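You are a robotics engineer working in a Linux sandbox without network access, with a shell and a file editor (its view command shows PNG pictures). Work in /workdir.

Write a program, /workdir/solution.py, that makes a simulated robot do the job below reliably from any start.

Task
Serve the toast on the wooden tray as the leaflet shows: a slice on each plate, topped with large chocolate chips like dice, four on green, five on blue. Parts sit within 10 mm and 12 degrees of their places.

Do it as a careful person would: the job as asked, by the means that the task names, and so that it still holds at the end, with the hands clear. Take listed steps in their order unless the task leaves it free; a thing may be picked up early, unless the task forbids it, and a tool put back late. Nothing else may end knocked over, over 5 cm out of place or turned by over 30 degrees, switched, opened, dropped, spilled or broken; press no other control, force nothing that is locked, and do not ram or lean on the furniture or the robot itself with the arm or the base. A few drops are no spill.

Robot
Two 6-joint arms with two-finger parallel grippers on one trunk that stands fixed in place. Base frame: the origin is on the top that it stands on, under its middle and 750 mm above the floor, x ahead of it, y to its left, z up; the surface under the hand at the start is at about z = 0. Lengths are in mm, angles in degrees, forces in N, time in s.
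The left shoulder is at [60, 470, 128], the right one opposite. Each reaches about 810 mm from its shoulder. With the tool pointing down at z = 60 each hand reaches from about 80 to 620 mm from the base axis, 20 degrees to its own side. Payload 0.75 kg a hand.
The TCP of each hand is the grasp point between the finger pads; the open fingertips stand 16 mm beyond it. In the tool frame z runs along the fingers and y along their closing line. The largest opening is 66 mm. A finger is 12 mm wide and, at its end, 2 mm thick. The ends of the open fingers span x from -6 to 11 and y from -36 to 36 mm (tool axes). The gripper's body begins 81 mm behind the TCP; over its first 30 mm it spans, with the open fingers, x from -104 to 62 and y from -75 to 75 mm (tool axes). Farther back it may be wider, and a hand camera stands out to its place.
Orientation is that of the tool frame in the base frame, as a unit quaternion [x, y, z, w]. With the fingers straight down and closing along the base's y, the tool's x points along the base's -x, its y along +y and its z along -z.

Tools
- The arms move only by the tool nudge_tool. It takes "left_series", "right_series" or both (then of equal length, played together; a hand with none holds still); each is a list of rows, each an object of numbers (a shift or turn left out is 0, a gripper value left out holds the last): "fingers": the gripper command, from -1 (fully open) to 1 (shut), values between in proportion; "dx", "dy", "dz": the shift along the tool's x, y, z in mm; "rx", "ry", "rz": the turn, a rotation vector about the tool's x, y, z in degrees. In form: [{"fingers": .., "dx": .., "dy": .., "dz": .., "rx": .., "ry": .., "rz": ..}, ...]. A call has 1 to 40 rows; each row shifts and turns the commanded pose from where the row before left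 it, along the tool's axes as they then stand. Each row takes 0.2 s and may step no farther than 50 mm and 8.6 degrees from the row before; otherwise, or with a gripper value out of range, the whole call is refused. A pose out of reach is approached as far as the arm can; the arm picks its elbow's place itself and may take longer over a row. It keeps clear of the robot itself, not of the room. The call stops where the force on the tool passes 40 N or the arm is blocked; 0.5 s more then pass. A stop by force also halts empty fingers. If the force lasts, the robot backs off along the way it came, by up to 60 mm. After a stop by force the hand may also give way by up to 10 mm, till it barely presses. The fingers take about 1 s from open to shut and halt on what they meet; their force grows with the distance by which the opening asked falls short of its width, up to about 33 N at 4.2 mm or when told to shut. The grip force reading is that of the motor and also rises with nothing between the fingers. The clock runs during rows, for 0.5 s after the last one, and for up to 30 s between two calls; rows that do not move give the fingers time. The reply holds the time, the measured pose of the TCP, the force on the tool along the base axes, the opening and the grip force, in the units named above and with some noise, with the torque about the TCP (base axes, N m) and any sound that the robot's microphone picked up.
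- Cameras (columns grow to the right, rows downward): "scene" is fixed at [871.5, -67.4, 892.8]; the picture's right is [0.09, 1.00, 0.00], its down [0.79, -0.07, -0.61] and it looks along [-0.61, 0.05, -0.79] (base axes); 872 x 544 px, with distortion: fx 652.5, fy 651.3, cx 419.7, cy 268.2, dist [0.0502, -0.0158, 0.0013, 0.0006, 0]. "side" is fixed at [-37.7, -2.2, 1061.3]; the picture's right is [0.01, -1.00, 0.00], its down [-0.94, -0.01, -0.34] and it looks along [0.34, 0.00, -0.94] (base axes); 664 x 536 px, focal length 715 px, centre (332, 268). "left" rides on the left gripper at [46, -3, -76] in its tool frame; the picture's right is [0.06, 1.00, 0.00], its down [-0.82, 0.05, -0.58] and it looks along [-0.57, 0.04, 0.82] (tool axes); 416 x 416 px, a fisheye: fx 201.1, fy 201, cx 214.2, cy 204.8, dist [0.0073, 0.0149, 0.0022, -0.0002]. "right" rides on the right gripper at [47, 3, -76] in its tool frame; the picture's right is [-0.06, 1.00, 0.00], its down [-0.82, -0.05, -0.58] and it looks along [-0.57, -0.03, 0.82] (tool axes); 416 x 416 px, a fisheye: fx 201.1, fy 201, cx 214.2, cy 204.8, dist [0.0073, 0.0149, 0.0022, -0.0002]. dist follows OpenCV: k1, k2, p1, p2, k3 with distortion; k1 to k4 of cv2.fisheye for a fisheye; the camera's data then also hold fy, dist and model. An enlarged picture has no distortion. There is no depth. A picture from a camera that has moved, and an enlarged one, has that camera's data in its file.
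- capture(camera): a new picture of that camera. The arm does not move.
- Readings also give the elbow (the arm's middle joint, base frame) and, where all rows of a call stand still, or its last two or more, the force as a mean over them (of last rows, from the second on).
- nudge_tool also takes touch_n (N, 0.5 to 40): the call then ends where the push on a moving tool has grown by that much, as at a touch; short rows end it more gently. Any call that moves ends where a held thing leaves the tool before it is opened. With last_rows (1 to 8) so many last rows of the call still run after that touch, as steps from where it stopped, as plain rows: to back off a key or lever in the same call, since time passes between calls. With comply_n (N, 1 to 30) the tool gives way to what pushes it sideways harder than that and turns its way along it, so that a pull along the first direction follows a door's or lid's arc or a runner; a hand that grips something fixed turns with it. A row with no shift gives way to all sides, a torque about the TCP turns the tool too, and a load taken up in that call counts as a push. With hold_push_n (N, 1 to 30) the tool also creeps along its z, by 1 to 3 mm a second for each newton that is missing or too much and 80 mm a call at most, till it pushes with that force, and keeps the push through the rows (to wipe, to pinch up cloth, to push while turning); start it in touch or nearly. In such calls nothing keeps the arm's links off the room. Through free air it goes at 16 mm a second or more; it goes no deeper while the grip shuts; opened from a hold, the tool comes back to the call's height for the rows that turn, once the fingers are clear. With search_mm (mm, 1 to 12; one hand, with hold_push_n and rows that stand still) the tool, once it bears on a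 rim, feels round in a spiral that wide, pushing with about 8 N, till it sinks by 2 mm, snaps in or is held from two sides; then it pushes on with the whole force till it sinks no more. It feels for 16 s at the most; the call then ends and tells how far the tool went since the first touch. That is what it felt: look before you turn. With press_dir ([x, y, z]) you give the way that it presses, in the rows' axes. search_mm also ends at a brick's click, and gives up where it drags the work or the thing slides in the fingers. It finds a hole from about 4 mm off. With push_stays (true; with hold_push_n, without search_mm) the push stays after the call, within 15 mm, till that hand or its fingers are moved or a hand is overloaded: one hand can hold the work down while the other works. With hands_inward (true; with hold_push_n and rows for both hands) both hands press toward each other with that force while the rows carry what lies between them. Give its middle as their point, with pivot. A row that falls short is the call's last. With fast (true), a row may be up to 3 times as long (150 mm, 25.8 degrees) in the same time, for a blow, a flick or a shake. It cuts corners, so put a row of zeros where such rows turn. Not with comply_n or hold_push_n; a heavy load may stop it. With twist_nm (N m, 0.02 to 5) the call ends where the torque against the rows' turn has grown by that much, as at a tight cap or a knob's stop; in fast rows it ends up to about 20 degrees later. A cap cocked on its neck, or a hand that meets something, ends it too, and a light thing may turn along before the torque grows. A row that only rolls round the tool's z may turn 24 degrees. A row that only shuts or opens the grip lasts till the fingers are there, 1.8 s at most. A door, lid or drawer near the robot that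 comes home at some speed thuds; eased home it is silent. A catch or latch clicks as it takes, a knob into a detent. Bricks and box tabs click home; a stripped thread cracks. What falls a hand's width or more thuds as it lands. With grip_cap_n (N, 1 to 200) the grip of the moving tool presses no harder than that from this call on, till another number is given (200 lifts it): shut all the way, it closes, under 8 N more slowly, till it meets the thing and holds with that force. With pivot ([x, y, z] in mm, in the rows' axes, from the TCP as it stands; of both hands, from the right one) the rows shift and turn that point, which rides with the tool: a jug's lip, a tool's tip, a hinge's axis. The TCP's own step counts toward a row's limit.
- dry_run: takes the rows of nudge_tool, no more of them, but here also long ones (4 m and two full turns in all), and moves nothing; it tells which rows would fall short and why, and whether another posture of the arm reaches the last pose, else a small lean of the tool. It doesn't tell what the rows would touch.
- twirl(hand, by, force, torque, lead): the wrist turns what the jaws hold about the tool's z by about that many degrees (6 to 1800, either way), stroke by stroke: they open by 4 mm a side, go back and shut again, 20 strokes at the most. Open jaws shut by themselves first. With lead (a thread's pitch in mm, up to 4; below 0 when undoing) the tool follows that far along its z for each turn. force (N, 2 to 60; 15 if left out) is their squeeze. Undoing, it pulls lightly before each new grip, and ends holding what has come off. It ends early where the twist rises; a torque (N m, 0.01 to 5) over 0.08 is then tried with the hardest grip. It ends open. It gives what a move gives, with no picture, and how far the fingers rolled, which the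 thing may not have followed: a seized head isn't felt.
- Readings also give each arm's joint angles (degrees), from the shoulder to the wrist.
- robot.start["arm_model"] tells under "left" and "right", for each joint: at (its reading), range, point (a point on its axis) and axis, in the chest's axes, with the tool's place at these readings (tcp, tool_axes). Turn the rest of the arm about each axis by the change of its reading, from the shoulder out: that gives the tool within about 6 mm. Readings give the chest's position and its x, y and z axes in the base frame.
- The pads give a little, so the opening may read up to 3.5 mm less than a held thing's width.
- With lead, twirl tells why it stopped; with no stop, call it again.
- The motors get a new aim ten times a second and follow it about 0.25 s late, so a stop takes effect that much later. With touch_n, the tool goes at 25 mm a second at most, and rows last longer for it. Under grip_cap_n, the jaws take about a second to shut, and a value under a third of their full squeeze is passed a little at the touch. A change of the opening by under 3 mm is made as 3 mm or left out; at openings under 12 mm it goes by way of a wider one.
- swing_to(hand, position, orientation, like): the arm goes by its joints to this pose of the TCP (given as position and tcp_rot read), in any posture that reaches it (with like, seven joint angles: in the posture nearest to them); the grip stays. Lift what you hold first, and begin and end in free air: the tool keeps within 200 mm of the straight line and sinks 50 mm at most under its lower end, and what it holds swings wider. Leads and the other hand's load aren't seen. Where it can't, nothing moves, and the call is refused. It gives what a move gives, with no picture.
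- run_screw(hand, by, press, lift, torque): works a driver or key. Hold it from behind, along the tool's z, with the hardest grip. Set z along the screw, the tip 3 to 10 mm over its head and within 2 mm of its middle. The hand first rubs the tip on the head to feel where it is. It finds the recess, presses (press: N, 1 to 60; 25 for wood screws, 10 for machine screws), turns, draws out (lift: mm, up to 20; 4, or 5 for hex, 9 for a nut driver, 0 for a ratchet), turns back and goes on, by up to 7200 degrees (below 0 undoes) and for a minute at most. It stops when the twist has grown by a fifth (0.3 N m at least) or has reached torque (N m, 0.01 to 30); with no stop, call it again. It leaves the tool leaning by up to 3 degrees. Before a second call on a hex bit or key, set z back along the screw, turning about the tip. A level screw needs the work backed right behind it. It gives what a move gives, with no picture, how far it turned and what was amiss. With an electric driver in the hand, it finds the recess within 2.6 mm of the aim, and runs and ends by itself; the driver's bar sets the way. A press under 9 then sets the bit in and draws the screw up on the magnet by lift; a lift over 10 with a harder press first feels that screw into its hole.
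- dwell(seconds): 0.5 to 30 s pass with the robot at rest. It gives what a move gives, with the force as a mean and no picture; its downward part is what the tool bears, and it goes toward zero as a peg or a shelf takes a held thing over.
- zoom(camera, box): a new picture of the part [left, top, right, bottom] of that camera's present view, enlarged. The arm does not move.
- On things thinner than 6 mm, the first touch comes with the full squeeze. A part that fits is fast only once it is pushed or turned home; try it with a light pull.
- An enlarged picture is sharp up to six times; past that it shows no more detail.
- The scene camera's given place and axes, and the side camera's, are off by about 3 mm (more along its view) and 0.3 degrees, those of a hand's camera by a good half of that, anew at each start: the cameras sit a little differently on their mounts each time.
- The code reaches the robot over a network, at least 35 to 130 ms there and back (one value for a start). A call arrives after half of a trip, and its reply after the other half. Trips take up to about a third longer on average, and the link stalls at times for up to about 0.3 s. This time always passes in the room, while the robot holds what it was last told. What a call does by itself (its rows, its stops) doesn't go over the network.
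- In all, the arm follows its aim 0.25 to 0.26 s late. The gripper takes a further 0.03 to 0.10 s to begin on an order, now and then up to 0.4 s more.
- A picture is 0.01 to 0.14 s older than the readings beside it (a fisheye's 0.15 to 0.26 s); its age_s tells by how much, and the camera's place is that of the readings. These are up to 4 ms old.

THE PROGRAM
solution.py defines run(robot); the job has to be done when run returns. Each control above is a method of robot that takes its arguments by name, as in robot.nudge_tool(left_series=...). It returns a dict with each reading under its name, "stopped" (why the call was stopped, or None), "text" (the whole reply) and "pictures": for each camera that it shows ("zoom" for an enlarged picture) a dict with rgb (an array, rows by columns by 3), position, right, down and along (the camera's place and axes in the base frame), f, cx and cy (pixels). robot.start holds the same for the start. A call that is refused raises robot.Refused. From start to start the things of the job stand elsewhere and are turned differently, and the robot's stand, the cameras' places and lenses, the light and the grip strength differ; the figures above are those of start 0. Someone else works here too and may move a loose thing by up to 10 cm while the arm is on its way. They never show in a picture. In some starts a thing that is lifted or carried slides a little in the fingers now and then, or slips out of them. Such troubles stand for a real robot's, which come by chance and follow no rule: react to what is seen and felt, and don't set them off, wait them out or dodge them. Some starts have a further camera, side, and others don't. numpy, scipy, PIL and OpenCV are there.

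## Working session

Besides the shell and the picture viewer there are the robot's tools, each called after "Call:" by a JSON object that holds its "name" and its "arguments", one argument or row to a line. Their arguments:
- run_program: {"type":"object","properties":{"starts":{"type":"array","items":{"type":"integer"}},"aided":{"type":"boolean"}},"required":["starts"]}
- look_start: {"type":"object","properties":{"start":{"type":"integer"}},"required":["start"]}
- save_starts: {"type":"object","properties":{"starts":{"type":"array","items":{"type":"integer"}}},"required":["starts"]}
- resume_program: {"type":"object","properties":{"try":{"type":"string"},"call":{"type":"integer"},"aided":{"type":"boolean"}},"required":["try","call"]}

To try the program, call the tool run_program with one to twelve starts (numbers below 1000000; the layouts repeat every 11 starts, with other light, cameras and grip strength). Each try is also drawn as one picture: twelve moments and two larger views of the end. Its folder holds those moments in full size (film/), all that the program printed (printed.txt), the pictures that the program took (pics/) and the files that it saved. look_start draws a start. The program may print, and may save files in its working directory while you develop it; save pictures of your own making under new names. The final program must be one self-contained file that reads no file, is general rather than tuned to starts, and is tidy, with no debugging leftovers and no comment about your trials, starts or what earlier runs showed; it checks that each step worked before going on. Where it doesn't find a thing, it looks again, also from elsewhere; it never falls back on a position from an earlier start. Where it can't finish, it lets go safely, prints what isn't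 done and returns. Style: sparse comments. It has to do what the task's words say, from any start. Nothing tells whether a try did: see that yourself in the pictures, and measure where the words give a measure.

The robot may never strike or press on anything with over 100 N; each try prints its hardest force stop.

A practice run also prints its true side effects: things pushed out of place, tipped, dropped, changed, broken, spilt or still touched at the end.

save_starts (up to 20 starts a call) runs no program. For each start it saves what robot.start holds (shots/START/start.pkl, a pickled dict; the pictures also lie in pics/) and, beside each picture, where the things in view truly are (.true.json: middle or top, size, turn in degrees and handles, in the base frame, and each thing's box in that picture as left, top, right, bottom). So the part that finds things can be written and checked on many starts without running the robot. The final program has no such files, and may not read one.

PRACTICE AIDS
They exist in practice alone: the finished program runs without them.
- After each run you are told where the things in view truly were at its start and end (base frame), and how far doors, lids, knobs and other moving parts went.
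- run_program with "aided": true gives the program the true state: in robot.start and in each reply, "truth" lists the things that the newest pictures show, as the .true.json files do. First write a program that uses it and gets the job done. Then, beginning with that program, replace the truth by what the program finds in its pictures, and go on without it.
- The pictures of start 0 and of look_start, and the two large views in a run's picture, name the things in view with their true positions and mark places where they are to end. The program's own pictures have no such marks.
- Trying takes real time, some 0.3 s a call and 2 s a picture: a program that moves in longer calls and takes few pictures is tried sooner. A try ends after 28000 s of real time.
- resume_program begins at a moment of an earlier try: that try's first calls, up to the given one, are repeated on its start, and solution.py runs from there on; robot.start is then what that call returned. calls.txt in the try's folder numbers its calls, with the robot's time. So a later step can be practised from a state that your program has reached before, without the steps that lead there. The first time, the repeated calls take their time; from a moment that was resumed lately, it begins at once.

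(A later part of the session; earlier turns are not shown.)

```bash
cd /workdir; cat src/30_*.py src/50_*.py
```

```text
# Pictures

def silhouette(points, step):
    """Points along the outline of a convex body as seen from the origin, and their tangents."""
    rays = unit(points)
    axis = unit(rays.mean(0))
    for _ in range(60):
        worst = np.argmin(rays @ axis)
        if rays[worst] @ axis > 0.15:
            break
        axis = unit(axis + 0.1 * rays[worst])
    across = unit(np.cross(axis, np.eye(3)[np.argmin(abs(axis))]))
    flat = np.c_[rays @ across, rays @ np.cross(axis, across)]
    flat /= np.maximum(rays @ axis, 0.02)[:, None]
    order = cv2.convexHull(np.float32(1000 * flat), returnPoints=False)[:, 0]
    corners = points[np.r_[order, order[0]]]
    sides = np.diff(corners, axis=0)
    ends = np.r_[0, np.cumsum(norm(sides))]
    along = np.arange(step / 2, ends[-1], step)
    side = np.searchsorted(ends, along) - 1
    tangents = unit(sides)[side]
    return corners[side] + tangents * (along - ends[side])[:, None], tangents


def sample(image, pixels):
    pixels = np.float32(pixels)
    return cv2.remap(image, pixels[..., 0], pixels[..., 1], cv2.INTER_LINEAR)


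def camera_pose(picture):
    u, _, v = np.linalg.svd(np.c_[picture['right'], picture['down'], picture['along']])
    pose = move(*picture['position'])
    pose[:3, :3] = u @ v
    return pose


class Camera(Frame):
    def __init__(self, belief, name, pose, sigma, arm=None):
        super().__init__(belief, pose, sigma, arm)
        self.name = name
        self.white = None


class View:
    """A picture as colour maps that shadows change little."""

    def __init__(self, camera, picture):
        self.camera = camera
        self.lens = picture
        rgb = cv2.GaussianBlur(np.float32(picture['rgb']), (0, 0), 0.7)
        log = np.log(rgb + 8)
        green = log[..., 1] - (log[..., 0] + log[..., 2]) / 2
        warm = (log[..., 0] - log[..., 2]) / 2
        self.bright = rgb.max(2)
        self.glare = np.float32(rgb.min(2) > 240)
        if camera.white is None:
            table = (self.bright > 90) & (abs(green) < 0.1) & (abs(warm) < 0.25)
            camera.white = [np.median(c[table]) if table.any() else 0 for c in (green, warm)]
        self.green = green - np.float32(camera.white[0])
        self.warm = warm - np.float32(camera.white[1])
        self.glaze = self.green - np.maximum(self.warm, self.warm / 4)
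        self.inside = np.zeros(self.bright.shape, np.uint8)
        self.inside[2:-2, 2:-2] = 1
        if picture.get('model') == 'fisheye':
            rows, columns = np.indices(self.bright.shape)
            far = np.hypot(columns - picture['cx'], rows - picture['cy']) > 1.07 * picture['f']
            self.inside[far] = 0

    def colour(self, name):
        """About 1 on a thing of that colour and 0 around it."""
        if name == 'glaze':
            return np.clip(self.glaze, -0.1, 0.2) / 0.1
        if name == 'yellow':
            return np.clip(self.warm, 0, 0.7) / 0.5
        if name == 'toast':
            return np.clip(2 * self.warm - self.green, -0.3, 1.2) / 0.4
        if name == 'dark':
            return 1 - np.minimum(self.bright, 200) / 100
        return np.clip(self.warm, -0.1, 0.45) / 0.3

    def evidence(self, name):
        """From -1 where the colour is not that one to 1 where it is."""
        if name == 'glaze':
            level = (self.glaze - 0.05) / 0.04
        elif name == 'yellow':
            level = np.minimum((self.green - 0.11) / 0.05, (self.warm - 0.2) / 0.1)
        elif name == 'toast':
            level = (2 * self.warm - self.green - 0.12) / 0.12
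        elif name == 'print':
            level = (cv2.morphologyEx(self.warm, cv2.MORPH_CLOSE, np.ones((9, 9))) - 0.21) / 0.07
        else:
            level = (self.warm - 0.17) / 0.08
        return np.clip(level, -1, 1)

    def pixels(self, points):
        lens = self.lens
        k = lens.get('dist')
        if lens.get('model') == 'fisheye':
            r = np.hypot(points[:, 0], points[:, 1]) + 1e-9
            t = np.arctan2(r, points[:, 2])
            t *= np.polyval([k[3], k[2], k[1], k[0], 1], t * t)
            flat = points[:, :2] * (t / r)[:, None]
        else:
            flat = np.clip(points[:, :2] / np.maximum(points[:, 2:], 1), -5, 5)
            if k is not None:
                a, b = flat.T
                r = np.minimum(a * a + b * b, 2)
                gain = np.polyval([k[4], k[1], k[0], 1], r) + 2 * (k[2] * b + k[3] * a)
                flat = flat * gain[:, None] + r[:, None] * [k[3], k[2]]
        return flat * [lens['f'], lens.get('fy', lens['f'])] + [lens['cx'], lens['cy']]

    def cover(self, bodies, margin):
        """The pixels on convex bodies, which are given in the camera's frame."""
        mask = np.zeros_like(self.inside)
        for body in bodies:
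            if unit(body)[:, 2].max() > 0.1:
                outline = np.int32(np.round(self.pixels(silhouette(body, 4)[0])))
                cv2.fillPoly(mask, [outline], 1)
                if margin:
                    cv2.polylines(mask, [outline], True, 1, 2 * margin)
        return mask

    def outline(self, hulls, pose):
        """Outline points in the thing's frame, with their pixels and outward normals."""
        bodies = [apply(pose, hull) for hull in hulls]
        parts = []
        for body in bodies:
            points, tangents = silhouette(body, 1.0)
            pixels = self.pixels(points)
            steps = self.pixels(points + tangents) - pixels
            keep = np.diff(np.floor(np.cumsum(norm(steps)) / 3), prepend=0) > 0
            others = [other for other in bodies if other is not body]
            free = self.inside > self.cover(others, 2)
            keep &= sample(np.float32(free), pixels[None])[0] > 0.99
            parts.append((points[keep], pixels[keep], unit(steps[keep])[:, ::-1] * [1, -1]))
        points, pixels, normals = map(np.vstack, zip(*parts))
        return apply(inv(pose), points), pixels, normals


def find_edges(colour, usable, pixels, normals, reach):
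    """How far along each normal the colour falls off; NaN where it does not."""
    offsets = np.arange(-reach - 4, reach + 4.1, 0.5)
    lines = pixels[:, None] + offsets[:, None] * normals[:, None]
    taps = np.arange(-6, 7)
    kernel = -np.sign(taps) if reach > 4 else -taps * np.exp(-taps ** 2 / 10)
    kernel = np.float32(kernel / kernel[kernel > 0].sum())[None]
    fall = cv2.filter2D(sample(colour, lines), -1, kernel, borderType=cv2.BORDER_REPLICATE)
    clear = cv2.erode(sample(usable, lines), np.ones((1, 9))) > 0.99
    score = np.minimum(fall, 1.5) * (1 - 0.3 * abs(offsets) / reach)
    score[~clear | (abs(offsets) > reach)] = 0
    rows = np.arange(len(pixels))
    best = np.clip(score.argmax(1), 4, len(offsets) - 5)
    found = score[rows, best] > 0.35
    best += np.argmax([fall[rows, best + d] for d in range(-3, 4)], 0) - 3
    a, b, c = (fall[rows, best + d] for d in (-1, 0, 1))
    peak = offsets[best] + np.clip((a - c) / np.minimum(a - 2 * b + c, -1e-6), -2, 2) / 4
    return np.where(found, peak, np.nan), clear[:, len(offsets) // 2]


# Support is the share of the visible outline that edges bear out, glare counting neither way;
# count is its length in points.
Fit = collections.namedtuple('Fit', 'pose information support count')


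def fit_outline(view, thing, pose, spread, usable):
    """Fit a thing's pose in the camera's frame to the edges in the picture."""
    hulls, colour = thing.shapes(), view.colour(thing.colour)
    prior = np.linalg.inv(spread)
    shift, reach = np.zeros(6), None
    for last in range(14, -1, -1):
        points, pixels, normals = view.outline(hulls, pose @ twist(shift))
        if len(points) < 12:
            return Fit(pose, None, 0.0, 0)

        def across(v):
            return ((view.pixels(apply(pose @ twist(v), points)) - pixels) * normals).sum(1)

        slope = linearise(across, shift, range(6 - thing.symmetric))[1]
        if reach is None:
            sigma = np.sqrt(((slope @ spread) * slope).sum(1))
            reach = np.clip(np.round(2.5 * np.percentile(sigma, 80)), 5, 45)
        edges, visible = find_edges(colour, usable, pixels, normals, reach)
        found = ~np.isnan(edges)
        edges, slope = edges[found], slope[found]
        scale, step = max(reach / 4, 0.7), np.zeros(6)
        for width in (3, 2, 1.4, 1, 1):
            weight = 1 / (1 + ((edges - slope @ step) / (width * scale)) ** 2) ** 2
            weight /= scale ** 2 * max(2, weight.sum() / 60)
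            information = slope.T @ (slope * weight[:, None])
            step = np.linalg.solve(information + prior, slope.T @ (weight * edges) - prior @ shift)
        shift = shift + step
        if reach <= 3 and (abs(slope @ step) < 0.5).all():
            break
        if last < 6 or (abs(slope @ step) < reach / 3).all():
            reach = max(3, np.floor(reach * 0.6))
    common = slope.T @ weight
    information -= np.outer(common, common) / (weight.sum() + 1 / 0.3 ** 2)
    size = norm(np.vstack(hulls)).max()
    floor = np.diag(np.square([0.3] * 3 + [np.degrees(0.4 / size)] * 3))
    information = np.linalg.solve(np.eye(6) + information @ floor, information)
    credit = 0.45 * visible * sample(view.glare, pixels[None])[0]
    credit[np.flatnonzero(found)[abs(edges - slope @ step) < 1.6]] = 1
    support = credit.sum() / max(visible.sum(), 1)
    return Fit(pose @ twist(shift), information, support, visible.sum())


def search(thing, views, usable, near, reach):
    """The level pose within reach of another whose marks fit the views' colours best."""
    cell, rim, height = 5.0, 45, near[2, 3]
    spans = np.broadcast_to(reach, 2) + rim * cell
    xs, ys = (np.arange(c - span, c + span, cell) for c, span in zip(near[:2, 3], spans))
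    plane = grid(xs, ys, [height])
    maps = [np.dstack([v.evidence(thing.colour) * u, u]) for v, u in zip(views, usable)]

    @functools.cache
    def layer(level):
        total = 0
        for view, image in zip(views, maps):
            points = apply(inv(view.camera.at()), plane + [0, 0, level])
            total = total + sample(image, view.pixels(points).reshape(len(xs), len(ys), 2))
        return total[..., 0] / np.maximum(total[..., 1], 1)

    def agreement(marks):
        cells, levels = np.int32(np.round(marks[:, :2] / cell)), np.round(marks[:, 2])
        size, total = abs(cells).max(), 0
        for level in np.unique(levels):
            kernel = np.zeros((2 * size + 1,) * 2, np.float32)
            np.add.at(kernel, tuple(cells[levels == level].T + size), 1 / len(marks))
            total = total + cv2.filter2D(layer(level), -1, kernel)
        return total[rim:-rim, rim:-rim]

    best, pose = -np.inf, None
    for yaw in np.add(thing.yaws, bearing(near[:, 0])):
        score = np.min([sign * agreement(apply(Rz(yaw), m)) for m, sign in thing.template()], 0)
        if score.max() > best:
            i, j = np.unravel_index(score.argmax(), score.shape)
            best, pose = score.max(), move(xs[i + rim], ys[j + rim], height) @ Rz(yaw)
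    return pose, best


def dark_spots(shade):
    """The middles of chip-sized dark spots in a map of log brightness with 1 mm cells."""
    shade = np.pad(shade, 14, 'edge')
    core = cv2.getStructuringElement(cv2.MORPH_ELLIPSE, (15, 15))
    inner = cv2.filter2D(shade, -1, core / core.sum())
    smooth = cv2.blur(shade, (3, 3))
    steps = np.int32(np.round(ring(13, 0, 12)[:, :2]))
    around = np.sort([np.roll(smooth, step, (0, 1)) for step in steps], 0)[3]
    darkest = inner == cv2.erode(inner, core)
    spots = []
    for cell in np.argwhere((darkest & (around - inner > 0.45))[14:-14, 14:-14]) + 14:
        i, j = cell
        dark = shade[i - 11:i + 12, j - 11:j + 12] < (around[i, j] + inner[i, j]) / 2
        offsets = np.argwhere(dark) - 11
        spot = cell - 14 + offsets[norm(offsets) <= 11].mean(0)
        if all(norm(spot - other) > 10 for other in spots):
            spots.append(spot)
    return spots


# What is where

class Scene:
    def __init__(self, robot):
        self.robot = robot
        self.belief = belief = Belief()
        self.left, self.right = self.arms = [Arm(robot, belief, s) for s in ('left', 'right')]
        self.fixed = [Camera(belief, name, camera_pose(picture), [2, 2, 4, .25, .25, .25])
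                      for name, picture in robot.start['pictures'].items()
                      if name in ('scene', 'side')]
        self.tray = Tray(belief, 'tray')
        self.plates = {name: Plate(belief, name + ' plate') for name in PLATE_PLACES}
        self.dish = Dish(belief, 'dish')
        self.leaflet = Leaflet(belief, 'leaflet')
        self.rack = Rack(belief, 'rack')
        self.rack.slices = [Slice(belief, 'slice') for _ in SLICE_IN_RACK]
        for toast, pose in zip(self.rack.slices, SLICE_IN_RACK):
            toast.put(pose, np.zeros(6), self.rack)
        self.things = [self.tray, self.dish, *self.plates.values(), self.leaflet, self.rack,
                       *self.rack.slices]
        self.table = Table(belief, 'table')
        self.chip = Chip(belief, 'chip')

    def other(self, arm):
        return self.left if arm is self.right else self.right

    def present(self):
        return [t for t in self.things if t.known or t.parent is self.rack and self.rack.known]

    def view(self, camera):
        time.sleep(0.25)
        picture = self.robot.capture(camera=camera.name)['pictures'][camera.name]
        if camera.parent:
            camera.parent.adopt(camera_pose(picture) @ inv(camera.parent.mount))
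        return View(camera, picture)

    def robot_mask(self, view, margin=3):
        into = inv(view.camera.at())
        bodies = []
        for arm in self.arms:
            if arm is view.camera.parent:
                fingers = finger_pair(arm.opening, (0, 88)) + [grid((-30, 30), (-75, 75), (-81, -70))]
                bodies += [apply(into @ arm.at(), body) for body in fingers]
            else:
                bodies += [apply(into @ T, grid(*zip(*box))) for T, box in arm.boxes()]
        return view.cover(bodies, margin)

    def unhidden(self, view, hidden_by):
        into = inv(view.camera.at())
        bodies = [apply(into @ t.at(), hull) for t in hidden_by for hull in t.shapes()]
        return view.inside > (view.cover(bodies, 4) | self.robot_mask(view))

    def usable(self, view, hidden_by):
        return np.float32(self.unhidden(view, hidden_by) & (view.bright > 35))

    def over(self, thing):
        return [t for t in self.things if t.known and t is not thing
                and (t.held(), t.rank) >= (thing.held(), thing.rank)]

    def beside(self, thing):
        return [t for t in self.things
                if t.known and t is not thing and not isinstance(t, thing.lies_on)]

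    def sight_fingers(self, view):
        """The fingertips tell how the camera sits on its mount."""
        arm = view.camera.parent
        tips = Thing(self.belief, 'fingertips')
        tips.hulls, tips.colour = finger_pair(arm.opening, (0, 60)), 'dark'
        tips.put(arm.at(), np.zeros(6), arm)
        into = inv(view.camera.at()) @ arm.at()
        roots = view.cover([apply(into, f) for f in finger_pair(arm.opening, (50, 88))], 10)
        self.measure(view, tips, np.float32(view.inside > roots))

    def measure(self, view, thing, usable=None):
        """Fit a thing's outline: True if it is borne out, False if not, None if out of sight."""
        belief, camera = self.belief, view.camera
        states = camera.states() | thing.states()

        def miss(x):
            return untwist(inv(pose) @ inv(camera.at(x)) @ thing.at(x))

        pose = inv(camera.at()) @ thing.at()
        spread = belief.spread(miss, states)[1] + np.diag(np.square([2, 2, 2, .7, .7, .7]))
        if usable is None:
            usable = self.usable(view, self.over(thing))
        fit = fit_outline(view, thing, pose, spread, usable)
        if fit.count < 25:
            return None
        if fit.support < 0.85 and not thing.held():
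            fit = self.refit(view, thing, fit, spread, usable)
        if fit.support < 0.55:
            return False if fit.support < 0.35 else None
        pose = fit.pose
        if belief.surprise(miss, states, fit.information) > 30:
            belief.loosen(thing.index, np.full(6, 10) if thing.held() else thing.play)
            if camera.parent:
                belief.loosen(camera.parent.drift, 2 * DRIFT)
        belief.fuse(miss, states, fit.information)
        if isinstance(thing, Plate):
            pixels = view.pixels(apply(pose, thing.marks[::10]))[None]
            hues = sample(view.green + view.warm, pixels)[sample(usable, pixels) > 0.99]
            thing.hues += hues.tolist()
        return True

    def refit(self, view, thing, fit, spread, usable):
        """Try again with more leeway, and then wherever nearby the thing may have been moved to."""
        free = self.usable(view, self.beside(thing))
        moved, score = search(thing, [view], [free], thing.at(), 50 if thing.parent else 130)
        for pose in [thing.at()] * int(fit.support < 0.55) + [moved] * int(score > 0.3):
            other = fit_outline(view, thing, inv(view.camera.at()) @ pose,
                                spread + np.diag(np.square(thing.play / 2 + ASKEW / 4)), usable)
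            better = other.support * other.count > max(40, 1.1 * fit.support * fit.count)
            if better and other.support > max(0.75, fit.support + 0.12):
                thing.put(pose, thing.play, thing.parent)
                return other
        return fit

    def back_in_rack(self, toast, views):
        """A slice that slips out as it is lifted stands in its slot again."""
        slot = self.rack.at() @ SLICE_IN_RACK[self.rack.slices.index(toast)]
        spread = np.diag(np.square([8, 2, 2, 1, 1, 4]))
        fits = {view: fit_outline(view, toast, inv(view.camera.at()) @ slot, spread,
                                  self.usable(view, self.over(toast))) for view in views}
        credit = {view: (fit.support - 0.7) * fit.count for view, fit in fits.items()}
        if sum(credit.values()) > 8:
            view = max(views, key=credit.get)
            toast.put(view.camera.at() @ fits[view].pose, np.zeros(6), self.rack)
        return toast.parent is self.rack

    def find(self, thing, views):
        """Search the views for a thing, anywhere on the table."""
        if thing in self.rack.slices and self.back_in_rack(thing, views):
            return True
        if thing is self.leaflet:
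            views = [v for v in views if v.camera.at()[0, 3] < self.tray.at()[0, 3] + 100]
        usable = [self.usable(view, self.beside(thing)) for view in views]
        height = 5 * thing.handled - min(0, thing.hulls[0][:, 2].min())
        middle = move(290, 0, height) @ Rz(bearing(thing.at()[:, 0]))
        pose, score = search(thing, views, usable, middle, (390, 560))
        if score > 0.45:
            thing.put(pose, thing.play + ASKEW * thing.handled)
            verdicts = [thing is self.leaflet or self.measure(view, thing) for view in views]
            thing.known = verdicts.count(True) > verdicts.count(False)
        return thing.known

    def chips_in(self, view, surface):
        """The chips that a view shows on a surface, and a test of what it shows at all."""
        outline = surface.hulls[0]
        low, high = outline.min(0)[:2] - 12, outline.max(0)[:2] + 12
        axes = *map(np.arange, low, high), [surface.floor + 4]
        points = apply(inv(view.camera.at()) @ surface.at(), grid(*axes))
        pixels = view.pixels(points).reshape(len(axes[0]), -1, 2)
        tall = [t for t in self.over(surface) if t.held() or t.rank >= Rack.rank]
        shown = np.uint8(sample(np.float32(self.unhidden(view, tall)), pixels) > 0.99)
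        shown = cv2.erode(shown, cv2.getStructuringElement(cv2.MORPH_ELLIPSE, (15, 15)))
        on_top = [t.corners(inv(surface.at()) @ t.at()) for t in self.over(surface) if not t.held()]

        def in_sight(chip):
            return within(outline, chip) and shown[tuple(np.int32(chip[:2] - low))]

        spots = dark_spots(np.log(sample(view.bright, pixels) + 8))
        found = filter(in_sight, (np.r_[low + spot, surface.floor] for spot in spots))
        return [chip for chip in found if not any(within(t, chip) for t in on_top)], in_sight

    def sight_chips(self, view, surface):
        found, in_sight = self.chips_in(view, surface)
        surface.chips = found + [chip for chip in surface.chips if not in_sight(chip)
                                 and all(norm(chip - other) > 15 for other in found)]

    def sight_strays(self, views, surface):
        """From afar, a chip counts only if most of the views that show its place agree."""
        sightings = [self.chips_in(view, surface) for view in views]
        spots = [chip for found, _ in sightings for chip in found]
        surface.chips = []
        for spot in spots:
            same = [other for other in spots if norm(other - spot) < 12]
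            chances = sum(bool(in_sight(spot)) for _, in_sight in sightings)
            if len(same) > max(1, chances / 2) and all(norm(spot - c) > 15 for c in surface.chips):
                surface.chips.append(np.mean(same, 0))

    def look(self, camera):
        view = self.view(camera)
        seen = {t: self.measure(view, t) for t in self.things if t.known and t is not self.leaflet}
        return view, seen
```

```bash
cd /workdir; cat src/60_*.py src/65_*.py; cat dev/hooks.py dev/talk.py dev/ed.py
```

```text
# Ways through the room

GROUND, KEEP_OUT = 'ground', 'keep out'
FIXTURES = [(GROUND, solid(move(z=-500), (2000, 2000, 500))),
            ('stand', solid(move(z=50), (50, 50, 50), 50)),
            ('stand', solid(move(-20, 0, 500), (50, 32, 500), 30))]
FIXTURES += [(kind, solid(move(60, y, z), (r, r, z), r)) for y in (-470, 470) for kind, r, z in
             (('shoulder', 100, 10), ('shoulder', 75, 85), (KEEP_OUT, 130, 12), (KEEP_OUT, 100, 90))]
FIXTURES += [('wall', solid(move(y=y), (2000, 100, 2000))) for y in (-705, 780)]
SAFE_GAP = 8.0


class Room:
    """The room as an arm meets it. Its fingers and its load may touch what is named."""

    def __init__(self, scene, arm, opening, touching=(), without=(), load=None):
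        self.arm = arm
        items = list(FIXTURES)
        for thing in scene.present():
            if thing.parent is not arm and thing not in without:
                items += [(thing, (thing.at() @ T, half, r)) for T, half, r in thing.solids]
        if scene.tray.known:
            items.append((GROUND, solid(scene.tray.at(), (170, 90, TRAY_FLOOR))))
        for T, (low, high) in scene.other(arm).boxes():
            items.append(('arm', solid(T @ move(*np.add(low, high) / 2),
                                       np.subtract(high, low) / 2 + 20)))
        self.into = np.array([inv(s[0]) for _, s in items])
        self.radius = np.array([[s[2]] for _, s in items])
        self.core = np.array([s[1] for _, s in items]) - self.radius * [1, 1, 0]
        load = np.zeros((0, 3)) if load is None else load
        fingers = np.vstack(finger_pair(opening, (0, 7, 14, 21, 28, 36, 45, 60, 75)))
        self.points = np.vstack([load, fingers, HAND_POINTS])
        self.allowance = np.zeros((len(items), len(self.points) + sum(map(len, LINK_POINTS))))
        self.allowance[:, len(load):len(load) + len(fingers)] = SAFE_GAP - 1
        self.allowance[[owner in touching for owner, _ in items], :len(load) + len(fingers)] = 1e3
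        self.allowance[[owner == KEEP_OUT for owner, _ in items], :len(load)] = 1e3

    def distances(self, points):
        local = points @ self.into[:, :3, :3].transpose(0, 2, 1) + self.into[:, None, :3, 3]
        x, y, z = (abs(local) - self.core[:, None]).transpose(2, 0, 1)

        def corner(a, b):
            return np.hypot(np.maximum(a, 0), np.maximum(b, 0)) + np.minimum(np.maximum(a, b), 0)

        return corner(corner(x, y) - self.radius, z)

    def clearance(self, q):
        upper, fore, tool = self.arm.links(q)
        points = np.vstack([apply(tool, self.points), apply(upper, LINK_POINTS[0]),
                            apply(fore, LINK_POINTS[1])])
        return (self.distances(points) + self.allowance).min()

    def ease(self, *poses):
        """From 0 where a pose cannot be taken to 1 where hand and joints have room to spare."""
        angles = [self.arm.joints(pose) for pose in poses]
        bend = min(80 - np.ptp(angles, axis=0).max(), *map(joint_room, angles))
        if bend <= 0:
            return 0.0
        gap = max(0, min(map(self.clearance, angles)) - SAFE_GAP)
        return (1 - math.exp(-bend / 10)) * (1 - math.exp(-gap / 8))

    def sweep(self, start, end, step):
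        """About the shoulder, changing height, reach and lean evenly."""
        arm = self.arm
        a, b = (bearing((pose - arm.base)[:3, 3]) for pose in (start, end))
        first, last = (Rz(-c) @ inv(arm.base) @ pose for c, pose in ((a, start), (b, end)))
        shift, spin = last[:3, 3] - first[:3, 3], untwist(inv(first) @ last)[3:]
        arc = np.radians(b - a) * norm(first[:2, 3] + last[:2, 3]) / 2
        count = 1 + int(max(np.hypot(arc, norm(shift)), 5 * (norm(spin) + abs(b - a))) / step)
        return [arm.joints(arm.base @ Rz(a + t * (b - a)) @ move(*t * shift) @ first
                           @ twist(np.r_[0, 0, 0, t * spin])) for t in eased(count)]

    def unwind(self, start, end, step):
        a, b = self.arm.joints(start), self.arm.joints(end)
        count = 1 + int(norm((b - a) * [9, 7, 7, 5, 5, 5]) / step)
        return [a + t * (b - a) for t in eased(count)]

    def detour(self, via, start, end, step):
        return self.unwind(start, via, step) + self.unwind(via, end, step)

    def route(self, start, end, step):
        """The lowest clear way: up, across and down."""
        arm = self.arm
        ends = [arm.joints(start), arm.joints(end)]
        gaps = [min(SAFE_GAP, self.clearance(q) - 1) for q in ends]
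        bend = min(0, *map(joint_room, ends)) - 3
        ways = list(itertools.product((0, 70, 110, 160, 220, 280, 340), (self.sweep, self.unwind)))
        for height, q, roll, fold in itertools.product((0, 140), ends, ends, (-20, 10, -50)):
            via = arm.links(np.r_[q[0], fold, 70 - fold, roll[3:]])[2]
            ways.append((height, functools.partial(self.detour, via)))
        best, most = None, -12
        for height, across in ways:
            a, b = (move(z=max(0, height - pose[2, 3])) @ pose for pose in (start, end))
            legs = [arm.line(start, a, step), across(a, b, step), arm.line(b, end, step)]
            path = sum(legs, [])
            jump = abs(np.diff(ends[:1] + path, axis=0)).max()
            if min(map(joint_room, path)) < bend or jump > 25:
                continue
            spare = min(gain * (self.clearance(q) - gap) for leg, gap, gain in
                        zip(legs, (gaps[0], 20, gaps[1]), (3, 1, 3)) for q in leg)
            if spare >= 0:
                return path
            if spare > most:
                best, most = path, spare
        return best


def joint_room(q):
    return min((q - JOINT_LOW).min(), (JOINT_HIGH - q).min())


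# Grips: tool poses in the frame of what is gripped

RIM_OPENING = 18.0
PUSH_OPENING = 34.0
CHIP_OPENING = 25.0
SOFT_OPENINGS = [SLICE_THICKNESS - squeeze for squeeze in (0.6, 0.6, 0.9, 1.3, 1.8, 2.4, 3)]


def aimed(position, heading, lean=0.0, roll=0.0):
    """A tool pose that points down, leaning toward a heading."""
    return move(*position) @ Rz(heading) @ Ry(180 - lean) @ Rz(roll)


def up(pose, height):
    return move(z=height) @ pose


def back(pose, distance):
    return pose @ move(z=-distance)


def about(point, spin):
    return move(*point) @ twist(np.r_[0, 0, 0, spin]) @ move(*-point)


def rim_grip(roll):
    """One finger under a plate's rim and one on it."""
    return aimed((-PLATE_RADIUS, 0, PLATE_RIM), 0, 45) @ move(-4.5, 0, 14) @ Rz(roll) @ move(*-TIP)


def chip_grip(lean):
    return aimed((0, 0, 0.5 + lean / 24), 0, lean) @ move(-lean / 8) @ move(*-TIP)


def to_edge(way):
    """A pose in a slice's frame, moved along its y to the slice's edge."""
    steps = [way @ move(y=r) for r in np.arange(70, 0, -0.5)]
    return next((pose for pose in steps if within(SLICE_OUTLINE, pose[:, 3])), way)


def face_grip(side, roll):
    """A finger on each face of a slice, coming from its round end (side 0) or from beside it."""
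    return to_edge(move(y=15) @ Rz(-side)) @ move(y=-22) @ Rx(90) @ Rz(roll) @ move(*-TIP)


def edge_touch(side, lean, roll):
    """Both fingertips, set PUSH_OPENING apart, against one edge of a slice."""
    way = move(y=-6) @ Rz(side)
    a, b = (to_edge(way @ move(x=s * PUSH_OPENING / 2))[:3, 3] for s in (-1, 1))
    outward = unit(np.cross([0, 0, 1], b - a))
    middle = (a + b) / 2 + 8 * outward + [0, 0, 1]
    return aimed(middle, bearing(-outward), lean, roll) @ move(*-TIP), outward


def laying(grip, slope):
    """Tool poses that lay a slice down at the origin.

    It is stood on its far edge. The open lower finger then lets the near edge down, turned so
    steep that it does not drag the slice as it leaves. Stood on a side, a slice rolls a little
    toward its round end.
    """
    edges = np.array([(1.0, 0, 0), (-1, 0, 0), (0, 1, 0), (0, -1, 0)])
    near = edges[np.argmin(edges @ grip[:3, 2])]
    axis, under = np.cross(near, [0, 0, 1]), [0, 0, -SLICE_THICKNESS / 2]
    tip = apply(grip, TIP) * [1, 1, 0]
    foot = near * (SLICE_OUTLINE @ near[:2]).min() + under
    edge = to_edge(move(*tip) @ Rz(bearing(near) - 90))[:3, 3]
    opened = up(grip, (FULLY_OPEN - SLICE_THICKNESS) / 2)

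    def propping(angle, steepness, overlap):
        return (about(foot, angle * axis) @ about(edge + under, (steepness - angle) * axis)
                @ move(*edge - tip - overlap * near) @ opened)

    steep = propping(17, 77, 13)
    poses = [about(foot, slope * axis) @ grip, propping(slope - 17, 62, 16), steep,
             move(*10 * near) @ steep]
    return [move(*-2 * near - [0, 4 * abs(near[0]), 0]) @ pose for pose in poses]


# ---- development hooks
import faulthandler, pickle, traceback
np.set_printoptions(precision=1, suppress=True, linewidth=220)
_plain_run = run
class _Recorder:
    def __init__(s, robot):
        s.robot, s.start, s.Refused, s.log, s.truth, s.t, s.n = robot, robot.start, robot.Refused, [], robot.start.get('truth'), 0, 0
    def __getattr__(s, name):
        def call(**kw):
            if len(s.log) > 2500: raise RuntimeError('too many calls')
            try: r = getattr(s.robot, name)(**kw)
            except s.robot.Refused as e:
                print('REFUSED', name, e); s.log.append((name, kw, e.args)); raise
            d = {k: v for k, v in r.items() if k != 'pictures'}
            d['pictures'] = {c: {k: v for k, v in p.items() if k != 'rgb'} for c, p in (r.get('pictures') or {}).items()}
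            s.log.append((name, kw, d)); s.t = r.get('time_s', s.t)
            if d['pictures']: s.truth = r.get('truth'); s.n += 1
            else: s.last = r
            if r.get('stopped'): print('STOPPED', len(s.log), r['stopped'])
            for line in r['text'].split('\n'):
                if 'sound' in line.lower() or 'heard' in line.lower(): print('SOUND', len(s.log), line)
            return r
        return call
def true_of(robot, key, near):
    c = [t for t in (robot.truth or []) if key in t['name']]
    return min(c, key=lambda t: norm(np.array(t['centre']) - near)) if c else None
def tell(scene, thing, note=''):
    T = thing.at(); c = apply(T, (thing.hulls[0].min(0) + thing.hulls[0].max(0)) / 2); t = true_of(scene.robot, {'rack': 'stand'}.get(thing.name, thing.name), c)
    s = f'[{len(scene.robot.log)} p{scene.robot.n} {scene.robot.t:.0f}s] {note} {thing.name} {c} yaw {bearing(T[:, 0]):.0f} tilt {tilt(T):.0f}'
    if t: s += f" | true {t['centre']} yaw {t['yaw']} tilt {t['tilt']} z {t['foot_top_z']}"
    print(s)
def run(robot):
    faulthandler.dump_traceback_later(2400, exit=True)
    rec = _Recorder(robot)
    try: _plain_run(rec)
    except Exception as e: print('CRASH', repr(e), [f'{f.name}:{f.lineno}' for f in traceback.extract_tb(e.__traceback__)[-5:]])
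    finally:
        faulthandler.cancel_dump_traceback_later()
        print('calls', len(rec.log), 'pics', rec.n, 'time', rec.t)
        if 'JOB' not in globals():
            with open('log.pkl', 'wb') as f: pickle.dump(dict(start=robot.start, log=rec.log), f)


SPY = 0
_diag = open('diag.txt' if 'JOB' not in globals() else '/tmp/diag.txt', 'w')
def note(*a, **k): print(*a, **k, file=_diag, flush=True)


def _wrap(cls, name, before=None, after=None):
    f = getattr(cls, name)
    def g(s, *a, **k):
        if before: before(s, *a, **k)
        r = f(s, *a, **k)
        if after: after(s, r, *a, **k)
        return r
    setattr(cls, name, g)
def _at(s): return f'[{len(s.robot.log)} p{s.robot.n}]'
def _true(s, key, name, spot=(0, 0)):
    place = s.plate_place(name); tr = true_of(s.robot, 'tray', np.zeros(3)); t = true_of(s.robot, key, apply(place, (*spot, 15)))
    if not tr or not t: return ''
    yaw = tr['yaw'] + 180 * (abs(wrap(tr['yaw'] - bearing(place[:, 0]))) > 90)
    p = apply(inv(move(*tr['centre'][:2]) @ Rz(yaw) @ move(PLATE_PLACES[name] + spot[0], spot[1])), t['centre'])
    return f"T {p[:2]} z{t['foot_top_z'][0]:.0f}-{t['foot_top_z'][1]:.0f} y{wrap(t['yaw'] - yaw):.0f} t{t['tilt']}"
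def _looked(s, r, cam):
    bad = [t.name for t, v in r[1].items() if v is False and not t.held()]
    if bad: note(_at(s), cam.name, 'misses', bad)
_wrap(Scene, 'look', after=_looked)
_wrap(Scene, 'refit', after=lambda s, r, v, t, fit, *a: r is not fit and note(_at(s), 'refit', t.name, f'{fit.support:.2f}->{r.support:.2f}'))
_wrap(Hands, 'pinch', after=lambda s, r, arm, t, *a, **k: note(f'{arm.side[0]} op {arm.opening}/{arm.squeeze}', end=' '))
_wrap(Hands, 'carry', after=lambda s, r, arm, p: note(f'-> {arm.opening}/{arm.squeeze} h{wrap(bearing(arm.at()[:, 2]) - bearing(s.plate_place("blue")[:, 0])):.0f} l{180 - tilt(arm.at()):.0f}', end=' '))
_wrap(Job, 'set_plate', after=lambda s, r, n: note(_at(s), n, (inv(s.plate_place(n)) @ s.plates[n].at())[:3, 3], _true(s, n, n)))
def _seen(s, r, cam, *needed):
    if cam.parent and not cam.parent.load and cam.parent.opening < 9:
        n = min(s.plates, key=lambda n: norm(s.plates[n].at()[:3, 3] - apply(cam.parent.at(), (0, 0, 80))))
        note('ingrip', -s.plate_offset(n), _true(s, n, n), end=' ')
_wrap(Hands, 'see', after=_seen)
_wrap(Job, 'set_slice', after=lambda s, r, n: note(_at(s), 'slice', untwist(inv(up(s.plate_place(n), SLICE_ON_PLATE)) @ s.served[n].at()), _true(s, 'slice', n, (0, 2.7))))
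def _chip(s, r, n, spot):
    c = min(s.served[n].chips, key=lambda c: norm(c - s.chip_place(n, spot)), default=np.zeros(3))
    note(_at(s), 'chip', f'm{s.chip_miss(n, spot):.2f}', apply(inv(s.plate_place(n)) @ s.served[n].at(), c)[:2] - spot, _true(s, 'chip', n, spot))
_wrap(Job, 'set_chip', after=_chip)

_lay = Job.lay_slice
def _lay_slice(s, name):
    arm = s.served[name].parent; order = arm.order; out = []
    def spy(rows, **k):
        r = order(rows, **k)
        if arm.at()[2, 3] < 150 and norm((arm.at() - s.slice_place(name))[:2, 3]) < 90:
            s.robot.capture(camera='scene'); P = s.slice_place(name)[:3, 3]; H = Rz(-bearing(arm.at()[:, 2]))
            H = Rz(-bearing(s.slice_place(name)[:, 0]) - 90 * round((bearing(arm.at()[:, 2]) - bearing(s.slice_place(name)[:, 0])) / 90))
            t, p = true_of(s.robot, 'slice', P), true_of(s.robot, name, P)
            if t and p: out.append(f"   {arm.opening:.0f} tip {apply(H, apply(arm.at(), TIP) - P).round()} c {apply(H, t['centre'] - P).round()} t{min(t['tilt'], 180 - t['tilt'])} foot {t['foot_top_z'][0]} pl {apply(H, p['centre'] - P)[:2].round()}")
        return r
    arm.order = spy
    try: _lay(s, name)
    finally: del arm.order; note('\n' + '\n'.join(out))
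if SPY: Job.lay_slice = _lay_slice

_jobs = []
_wrap(Job, 'prepare', before=lambda s: _jobs.append(s))
_run0 = run
def run(robot):
    _run0(robot)
    s = _jobs[0]; th = {}
    for c in s.fixed + [a.camera for a in s.arms]:
        robot.capture(camera=c.name)
        for t in robot.truth or []: th[t['name'], tuple(t['centre'])] = t
    th = list(th.values()); get = lambda k, p: min((t for t in th if k in t['name']), key=lambda t: norm(np.subtract(t['centre'], p)))
    if not th: return
    tr = get('tray', 0); yaw = tr['yaw'] + 180 * (abs(wrap(tr['yaw'] - bearing(s.plate_place('blue')[:, 0]))) > 90); out = []
    for n, u in PLATE_PLACES.items():
        P = move(*tr['centre'][:2]) @ Rz(yaw) @ move(u); p = get(n, 0); t = get('slice', apply(P, (0, 0, 23)))
        ty = t['yaw'] + 180 * (t['tilt'] > 90); S = move(*t['centre'][:2]) @ Rz(ty) @ move(y=-2.7)
        cs = [(get('chip', apply(S, (*q, 35))), q) for q in CHIP_PLACES[n]]
        d = lambda t, T, q=(0, 0): norm(apply(inv(T), t['centre'])[:2] - q)
        out.append(f"plate {d(p, P):.1f} slice {d(t, P, (0, 2.7)):.1f}/{d(p, S):.1f} y{wrap(ty - yaw):.0f} z{t['centre'][2]:.0f} chips {max(d(c, P, q) for c, q in cs):.1f}/{max(d(c, S, q) for c, q in cs):.1f} t{max(c['tilt'] for c, q in cs)}")
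    print('END', ' | '.join(out))
def sub(f,a,b):
    f=[g for g in __import__('glob').glob('/workdir/src/*.py') if f in g][0] if '/' not in f else f
    s=open(f).read(); assert s.count(a)==1,(f,s.count(a),a); open(f,'w').write(s.replace(a,b))
def between(f,a,b,new):
    f=[g for g in __import__('glob').glob('/workdir/src/*.py') if f in g][0]; s=open(f).read()
    assert s.count(a)==1,(s.count(a),a)
    i=s.index(a); j=s.index(b,i) if b else len(s); open(f,'w').write(s[:i]+new+s[j:])
```

```bash
cd /workdir; cat dev/mock.py dev/m1.py dev/chipset.py; cat /tmp/c2.py /tmp/c3.py; cat dev/xzoom.py dev/xdrop.py
```

```text
"""kinematic mock: perfect beliefs, no pictures"""
exec(open('/workdir/dev/load.py').read())
def _follow(a,path,opening=None,**k):
    a.q=np.array(path[-1]); a.weight=torques(a.q); a.rows+=len(path)
    if opening is not None: a.opening=opening
    m=min(map(joint_room,path))
    if m<-5: print('   joint limit',a.side,round(m),a.q)
def _fingers(a,opening,force=None): a.opening=opening or {200:3,5:9}.get(force,14); a.squeeze=3
Arm.upthrust=0; Arm.relax=lambda a:None; Arm.hold=lambda a:3; Arm.follow=_follow; Arm.fingers=_fingers; Arm.sync=lambda a:None; Arm.rows=0
Scene.look=lambda s,c:(None,{t:True for t in s.things})
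LAY=[((255,17,22),(122,290),(201,-276),(373,320,-109),(482,-259),(473,85)),((281,12,83),(158,305),(148,-307),(377,327,-94),(531,-251),(473,142)),((287,28,177),(172,271),(150,-197),(400,239,-90),(497,-375),(538,-11)),((260,-45,4),(208,301),(278,-294),(426,239,-122),(478,-271),(545,60)),((273,-42,-170),(206,325),(242,-360),(424,167,-104),(457,-321),(522,0)),((269,9,-15),(179,287),(166,-261),(438,263,-106),(439,-389),(520,-14)),((274,-12,1),(163,277),(263,-298),(457,202,-94),(481,-380),(537,-28)),((286,20,174),(214,306),(147,-254),(403,265,-84),(448,-286),(527,82)),((245,0,-90),(18,178),(123,-274),(360,281,-94),(362,-290),(476,28)),((242,9,90),(222,350),(62,-269),(398,302,-85),(379,-348),(480,25)),((266,-14,21),(173,266),(243,-429),(433,266,-107),(501,-343),(535,15))]
def world(n):
    j=Job(Shot(n)); L=LAY[n%11]
    for th,c,dy in zip((j.tray,j.plates['green'],j.plates['blue'],j.rack,j.dish,j.leaflet),L,(0,0,0,90,0,0)):
        th.put(move(*c[:2])@Rz((c+(0,))[2]+dy),np.zeros(6)); th.known=True
    for a in j.arms:
        (x,y,z),h,l=REST; a.follow([a.joints(aimed((x,y*a.sign,z),h,l))])
    return j
Arm.order=Arm.send=lambda *a,**k:None
exec(open('/workdir/dev/mock.py').read())
def _chips(s,view,surface):
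    if surface is s.dish and not hasattr(s,'filled'):
        s.filled=1; surface.chips=[np.r_[47*np.cos(a),47*np.sin(a),4.2] for a in np.arange(7)*2*np.pi/7]+[np.r_[17,0,4.2],np.r_[-17,0,4.2]]
    if isinstance(surface,Slice) and s.chip.rest[2,3]>5 and not s.chip.held():
        p=apply(inv(surface.at())@s.chip.rest,TIP); p[2]=6; surface.chips.append(p)
Scene.sight_chips=_chips; Scene.sight_fingers=lambda s,v:None; Scene.view=lambda s,c:None; Hands.survey=lambda s:None
_c=Hands.carry
def carry(s,arm,places):
    r=_c(s,arm,places); p=[o for o in places if o.terms is r][0]
    print(f'{arm.side[0]}:{arm.load.name[:5]} {p.ease:.2f}', r if isinstance(r,tuple) else f'{180-tilt(r):.0f}',end=' | '); return r
Hands.carry=carry
for n in (map(int,sys.argv[1:]) if sys.argv[1:] else range(11)):
    j=world(n); t0=time.time(); j.plates['green'].hues=[1]; j.plates['blue'].hues=[0]
    try: j.serve()
    except Trouble as e: print('FAIL',e)
    print(f'\n== {n} end {j.end} rows {j.left.rows+j.right.rows} {time.time()-t0:.1f}s')
exec(open('/workdir/dev/chipdata.py').read())
def everything():
    for r in ('030_start20','030_start23'):
        for i,d in enumerate(shots(r)):
            yield dict(d,run=r,n=i,name='dish',surface=d['dish']@move(z=2.2),floor=4.2,found=d['chips'])
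    for f in sorted(glob.glob('/workdir/dev/chips_*.pkl')):
        for d in pickle.load(open(f,'rb')): yield dict(d,run=f[19:-4],view=View(Cam(d),d['pic']))
exec(open('/workdir/dev/load.py').read())
from scipy.optimize import minimize
items=pickle.load(open('/tmp/items.pkl','rb')); RAYS=ring(1,0,32)[:,:2]; R=np.arange(0,13,.25)
def radii(prof,mode):
    if mode==0:
        g=np.gradient(cv2.GaussianBlur(np.log(prof+8),(9,1),2),axis=1); g[:,:14]=0; return R[g.argmax(1)],g.max(1)>.03
    dark=np.median(prof[:,:20]); far=np.maximum.accumulate(prof,1)
    if mode==1: level=dark+0.35*(np.minimum(far[:,-1],np.percentile(far[:,-1],50))-dark)
    if mode==2: level=dark+0.45*(far[:,-1]-dark)
    if mode==3: level=np.sqrt((dark+8)*(far[:,-1]+8))-8
    far=np.maximum.accumulate(prof*(R>=4),1)
    return (far<level[:,None]).sum(1)*.25,far[:,-1]>1.5*dark+5
HEADS=range(0,360,15)
def costs(it,hull,tilt_,mode,slack):
    r,ok=it[mode]; P=RAYS*r[:,None]
    H=np.array([hull]+[apply(Rz(h)@Ry(tilt_),hull) for h in HEADS]) if hull.ndim==2 else hull
    flat=H[...,:2]-H[...,2:]*it['eye'][:2]/it['eye'][2]
    h=(flat@RAYS.T).max(1); c=h@RAYS/16; h=h-c@RAYS.T
    d=((P@RAYS.T)[None]-h[:,None]).max(2)[:,ok]; A=np.c_[RAYS,np.ones(32)][ok]
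    d=d-d@A@np.linalg.inv(A.T@A+np.diag([.1,.1,slack]))@A.T
    return np.sqrt(np.minimum(d*d,4).sum(1)/32)
def shape(p): return np.vstack([ring(p[0],0,16),ring(p[1],3,16),ring(p[2],7,16),ring(p[3],11,8)])
for it in items:
    for m in range(4): it[m]=radii(it['prof'],m)
top=np.array([i['top'] for i in items])
def allc(p,m,slack,its=items):
    hull=shape(p); H=np.array([hull]+[apply(Rz(h)@Ry(125),hull) for h in HEADS])
    return np.array([costs(it,H,125,m,slack) for it in its])
if __name__=='__main__':
  for m in range(4):
    sub=[i for n,i in enumerate(items) if i['top'] or n%6==0]; st=np.array([i['top'] for i in sub])
    def f(p): C=allc(p,m,20,sub); return C[~st,0].mean()+C[st,1:].min(1).mean()
    p=minimize(f,[8.2,7,4.5,1.5],method='Powell',options=dict(xtol=.05,ftol=1e-3)).x
    for slack in (5,30,1000):
        C=allc(p,m,slack); s=C[:,0]-C[:,1:].min(1)
        print(m,p,slack,'up',np.round(np.percentile(s[~top],[50,90,99,100])*100),'top',np.round(np.percentile(s[top],[0,10,20,30,50])*100),'rms',C[~top,0].mean().round(2))
__name__='x'; exec(open('/tmp/c2.py').read())
import collections
G=collections.defaultdict(list)
for it in items:
    if it['hid'].max()<.5: G[it['key'][0],it['key'][2],tuple(it['t']['centre'])].append(it)
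G={k:v for k,v in G.items() if len(v)>=3}
def spread(v):
    e=np.array([i['eye'][:2]/i['eye'][2] for i in v]); return e.std(0).max()
def pick(v):
    return max(itertools.combinations(v[:9],3),key=spread)
G={k:pick(v) for k,v in G.items()}; G={k:v for k,v in G.items() if spread(v)>.15}
tp=np.array([v[0]['top'] for v in G.values()]); on=np.array([k[1]=='slice' for k in G]); print(len(G),tp.sum(),on.sum())
def total(p,m,slack): return np.array([np.sqrt((allc(p,m,slack,v)**2).mean(0)) for v in G.values()])
for m in (1,2):
    def f(p): C=total(p,m,20); return C[~tp,0].mean()+C[tp,1:].min(1).mean()
    p=minimize(f,[7,8,5.5,1.5],method='Powell',options=dict(xtol=.05,ftol=1e-3)).x
    for slack in (5,30):
        C=total(p,m,slack); s=C[:,0]-C[:,1:].min(1)
        print(m,p,slack,'up',np.round(np.percentile(s[~tp],[50,90,99,100])*100),'on slice',np.round(np.percentile(s[~tp&on],[50,90,100])*100),'top',np.round(s[tp]*100),'sign',[round(100*(c[1:][(c[1:].argmin()+12)%24]-c[1:].min())) for c in C[tp]])
print([k[:2] for k,v in G.items() if v[0]['top']])

import pickle
def restart(robot):
    st = dict(robot.nudge_tool(left_series=[STILL])); st['pictures'] = {}
    for c in ('left', 'right', 'scene', 'side'):
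        with contextlib.suppress(robot.Refused): st['pictures'].update(robot.capture(camera=c)['pictures'])
    robot.start = st
def run(robot):
    restart(robot); j = Job(robot); j.station(REST)
    for arm in j.arms: j.sight_fingers(j.view(arm.camera))
    j.survey(); j.station(REST); arm = j.chip_arm(); data = []
    robot.capture(camera='scene'); chips = [t for t in robot.truth if 'chip' in t['name']]; m = np.array([t['centre'] for t in chips if t['tilt'] > 30]).mean(0)
    ref = min((j.dish, j.tray), key=lambda t: norm(t.at()[:3, 3] - m)); tc = true_of(robot, ref.name, m)['centre']
    chips = sorted(chips, key=lambda t: norm(t['centre'] - m))[:9 if ref is j.dish else 3]
    def shot(cam, half):
        v, _ = j.look(cam); off = (ref.at()[:3, 3] - tc) * [1, 1, 0]; mask = j.robot_mask(v, 12)
        for t in chips:
            u = v.pixels(apply(inv(cam.at()), [t['centre'] + off]))[0].round().astype(int)
            if u.min() > half and (u[::-1] + half < mask.shape).all() and not mask[u[1], u[0]]:
                z = robot.zoom(camera=cam.name, box=[int(u[0] - half), int(u[1] - half), int(u[0] + half), int(u[1] + half)])['pictures']['zoom']
                data.append(dict(pic=z, cam=cam.at() @ inv(camera_pose(v.lens)) @ camera_pose(z), t=t, p=t['centre'] + off, name=cam.name, white=cam.white))
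        pickle.dump(data, open('zooms.pkl', 'wb'))
    shot(j.fixed[0], 40)
    h = bearing(m - arm.base[:3, 3]); room = Room(j, arm, FULLY_OPEN)
    for dh, lean in ((0, 0), (0, 20), (0, 40), (90, 25), (-90, 25)):
        P = aimed(m, h + dh, lean) @ Rz(-dh * 0) @ move(-25, 0, -100)
        if room.ease(P): j.go(arm, P, FULLY_OPEN); shot(arm.camera, 34)
    print(len(data), {k: v for k, v in data[-1]['pic'].items() if k != 'rgb'})

import pickle
def run(robot):
    j = Job(robot); JJ.append(j)
    for arm in j.arms: j.sight_fingers(j.view(arm.camera))
    j.survey(); j.station(REST); arm = j.chip_arm(); rng = np.random.default_rng(int(j.dish.at()[0, 3])); data = []
    def shot(tag, zooms=()):
        v, _ = j.look(arm.camera); j.sight_chips(v, j.dish)
        data.append(dict(tag=tag, pic=v.lens, cam=arm.camera.at(), dish=j.dish.at(), truth=robot.truth, chips=list(j.dish.chips), mask=j.robot_mask(v), white=arm.camera.white, zooms=[]))
        for c in zooms:
            u = v.pixels(apply(inv(arm.camera.at()) @ j.dish.at(), [c + [0, 0, 4]]))[0].round()
            if (abs(u - 208) < 170).all(): data[-1]['zooms'].append(robot.zoom(camera=arm.side, box=[int(u[0] - 35), int(u[1] - 35), int(u[0] + 35), int(u[1] + 35)])['pictures']['zoom'])
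        pickle.dump(data, open('chips.pkl', 'wb'))
    j.inspect(arm, j.dish); todo = list(j.dish.chips); shot('top')
    for n, chip in enumerate(todo[:8]):
        o = max((o for lean in (0, 12) for o in j.chip_options(arm, j.dish, chip, chip_grip(lean))), key=lambda o: o.ease)
        j.go(arm, o.before, CHIP_OPENING); shot('hover', [chip] * (n == 0))
        chip = min(j.dish.chips, key=lambda c: norm(c - chip)); foot = move(*apply(j.dish.at(), chip)); G = up(foot @ o.terms, -2.5)
        arm.arrive(up(G, 12), 1.2); arm.slide(up(G, 5)); arm.fingers(20); s = ''
        for d in (-2, 0, 2, 4, 6, 8):
            arm.slide(up(G, -d)); F = robot.last[arm.side + '_wrist_force'][2]; s += f' {(arm.at() - G)[2, 3]:.1f}({F:.1f})'
            if F > 7: break
        arm.relax(); s += f" R {(arm.at() - G)[2, 3]:.1f}({robot.last[arm.side + '_wrist_force'][2]:.1f})"
        arm.fingers(0, 6); arm.hold(); print(s, arm.opening)
        arm.slide(up(arm.at(), 25)); T = about(apply(arm.at(), TIP), -arm.at()[:3, 1] * 0) @ up(arm.at(), 40 + 10 * (n % 3))
        arm.slide(T); arm.fingers(30, 200)
    m = j.dish.at()[:3, 3]; h = bearing(m - arm.base[:3, 3]); room = Room(j, arm, FULLY_OPEN)
    for dh, lean in ((0, 10), (0, 35), (90, 0), (-90, 0), (90, 30), (-90, 30)):
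        P = aimed(m, h + dh, lean) @ move(-25, 0, -75)
        if room.ease(P): j.go(arm, P, FULLY_OPEN); shot('after')
    print([t['tilt'] for t in robot.truth if 'chip' in t['name']])
JJ = []
```

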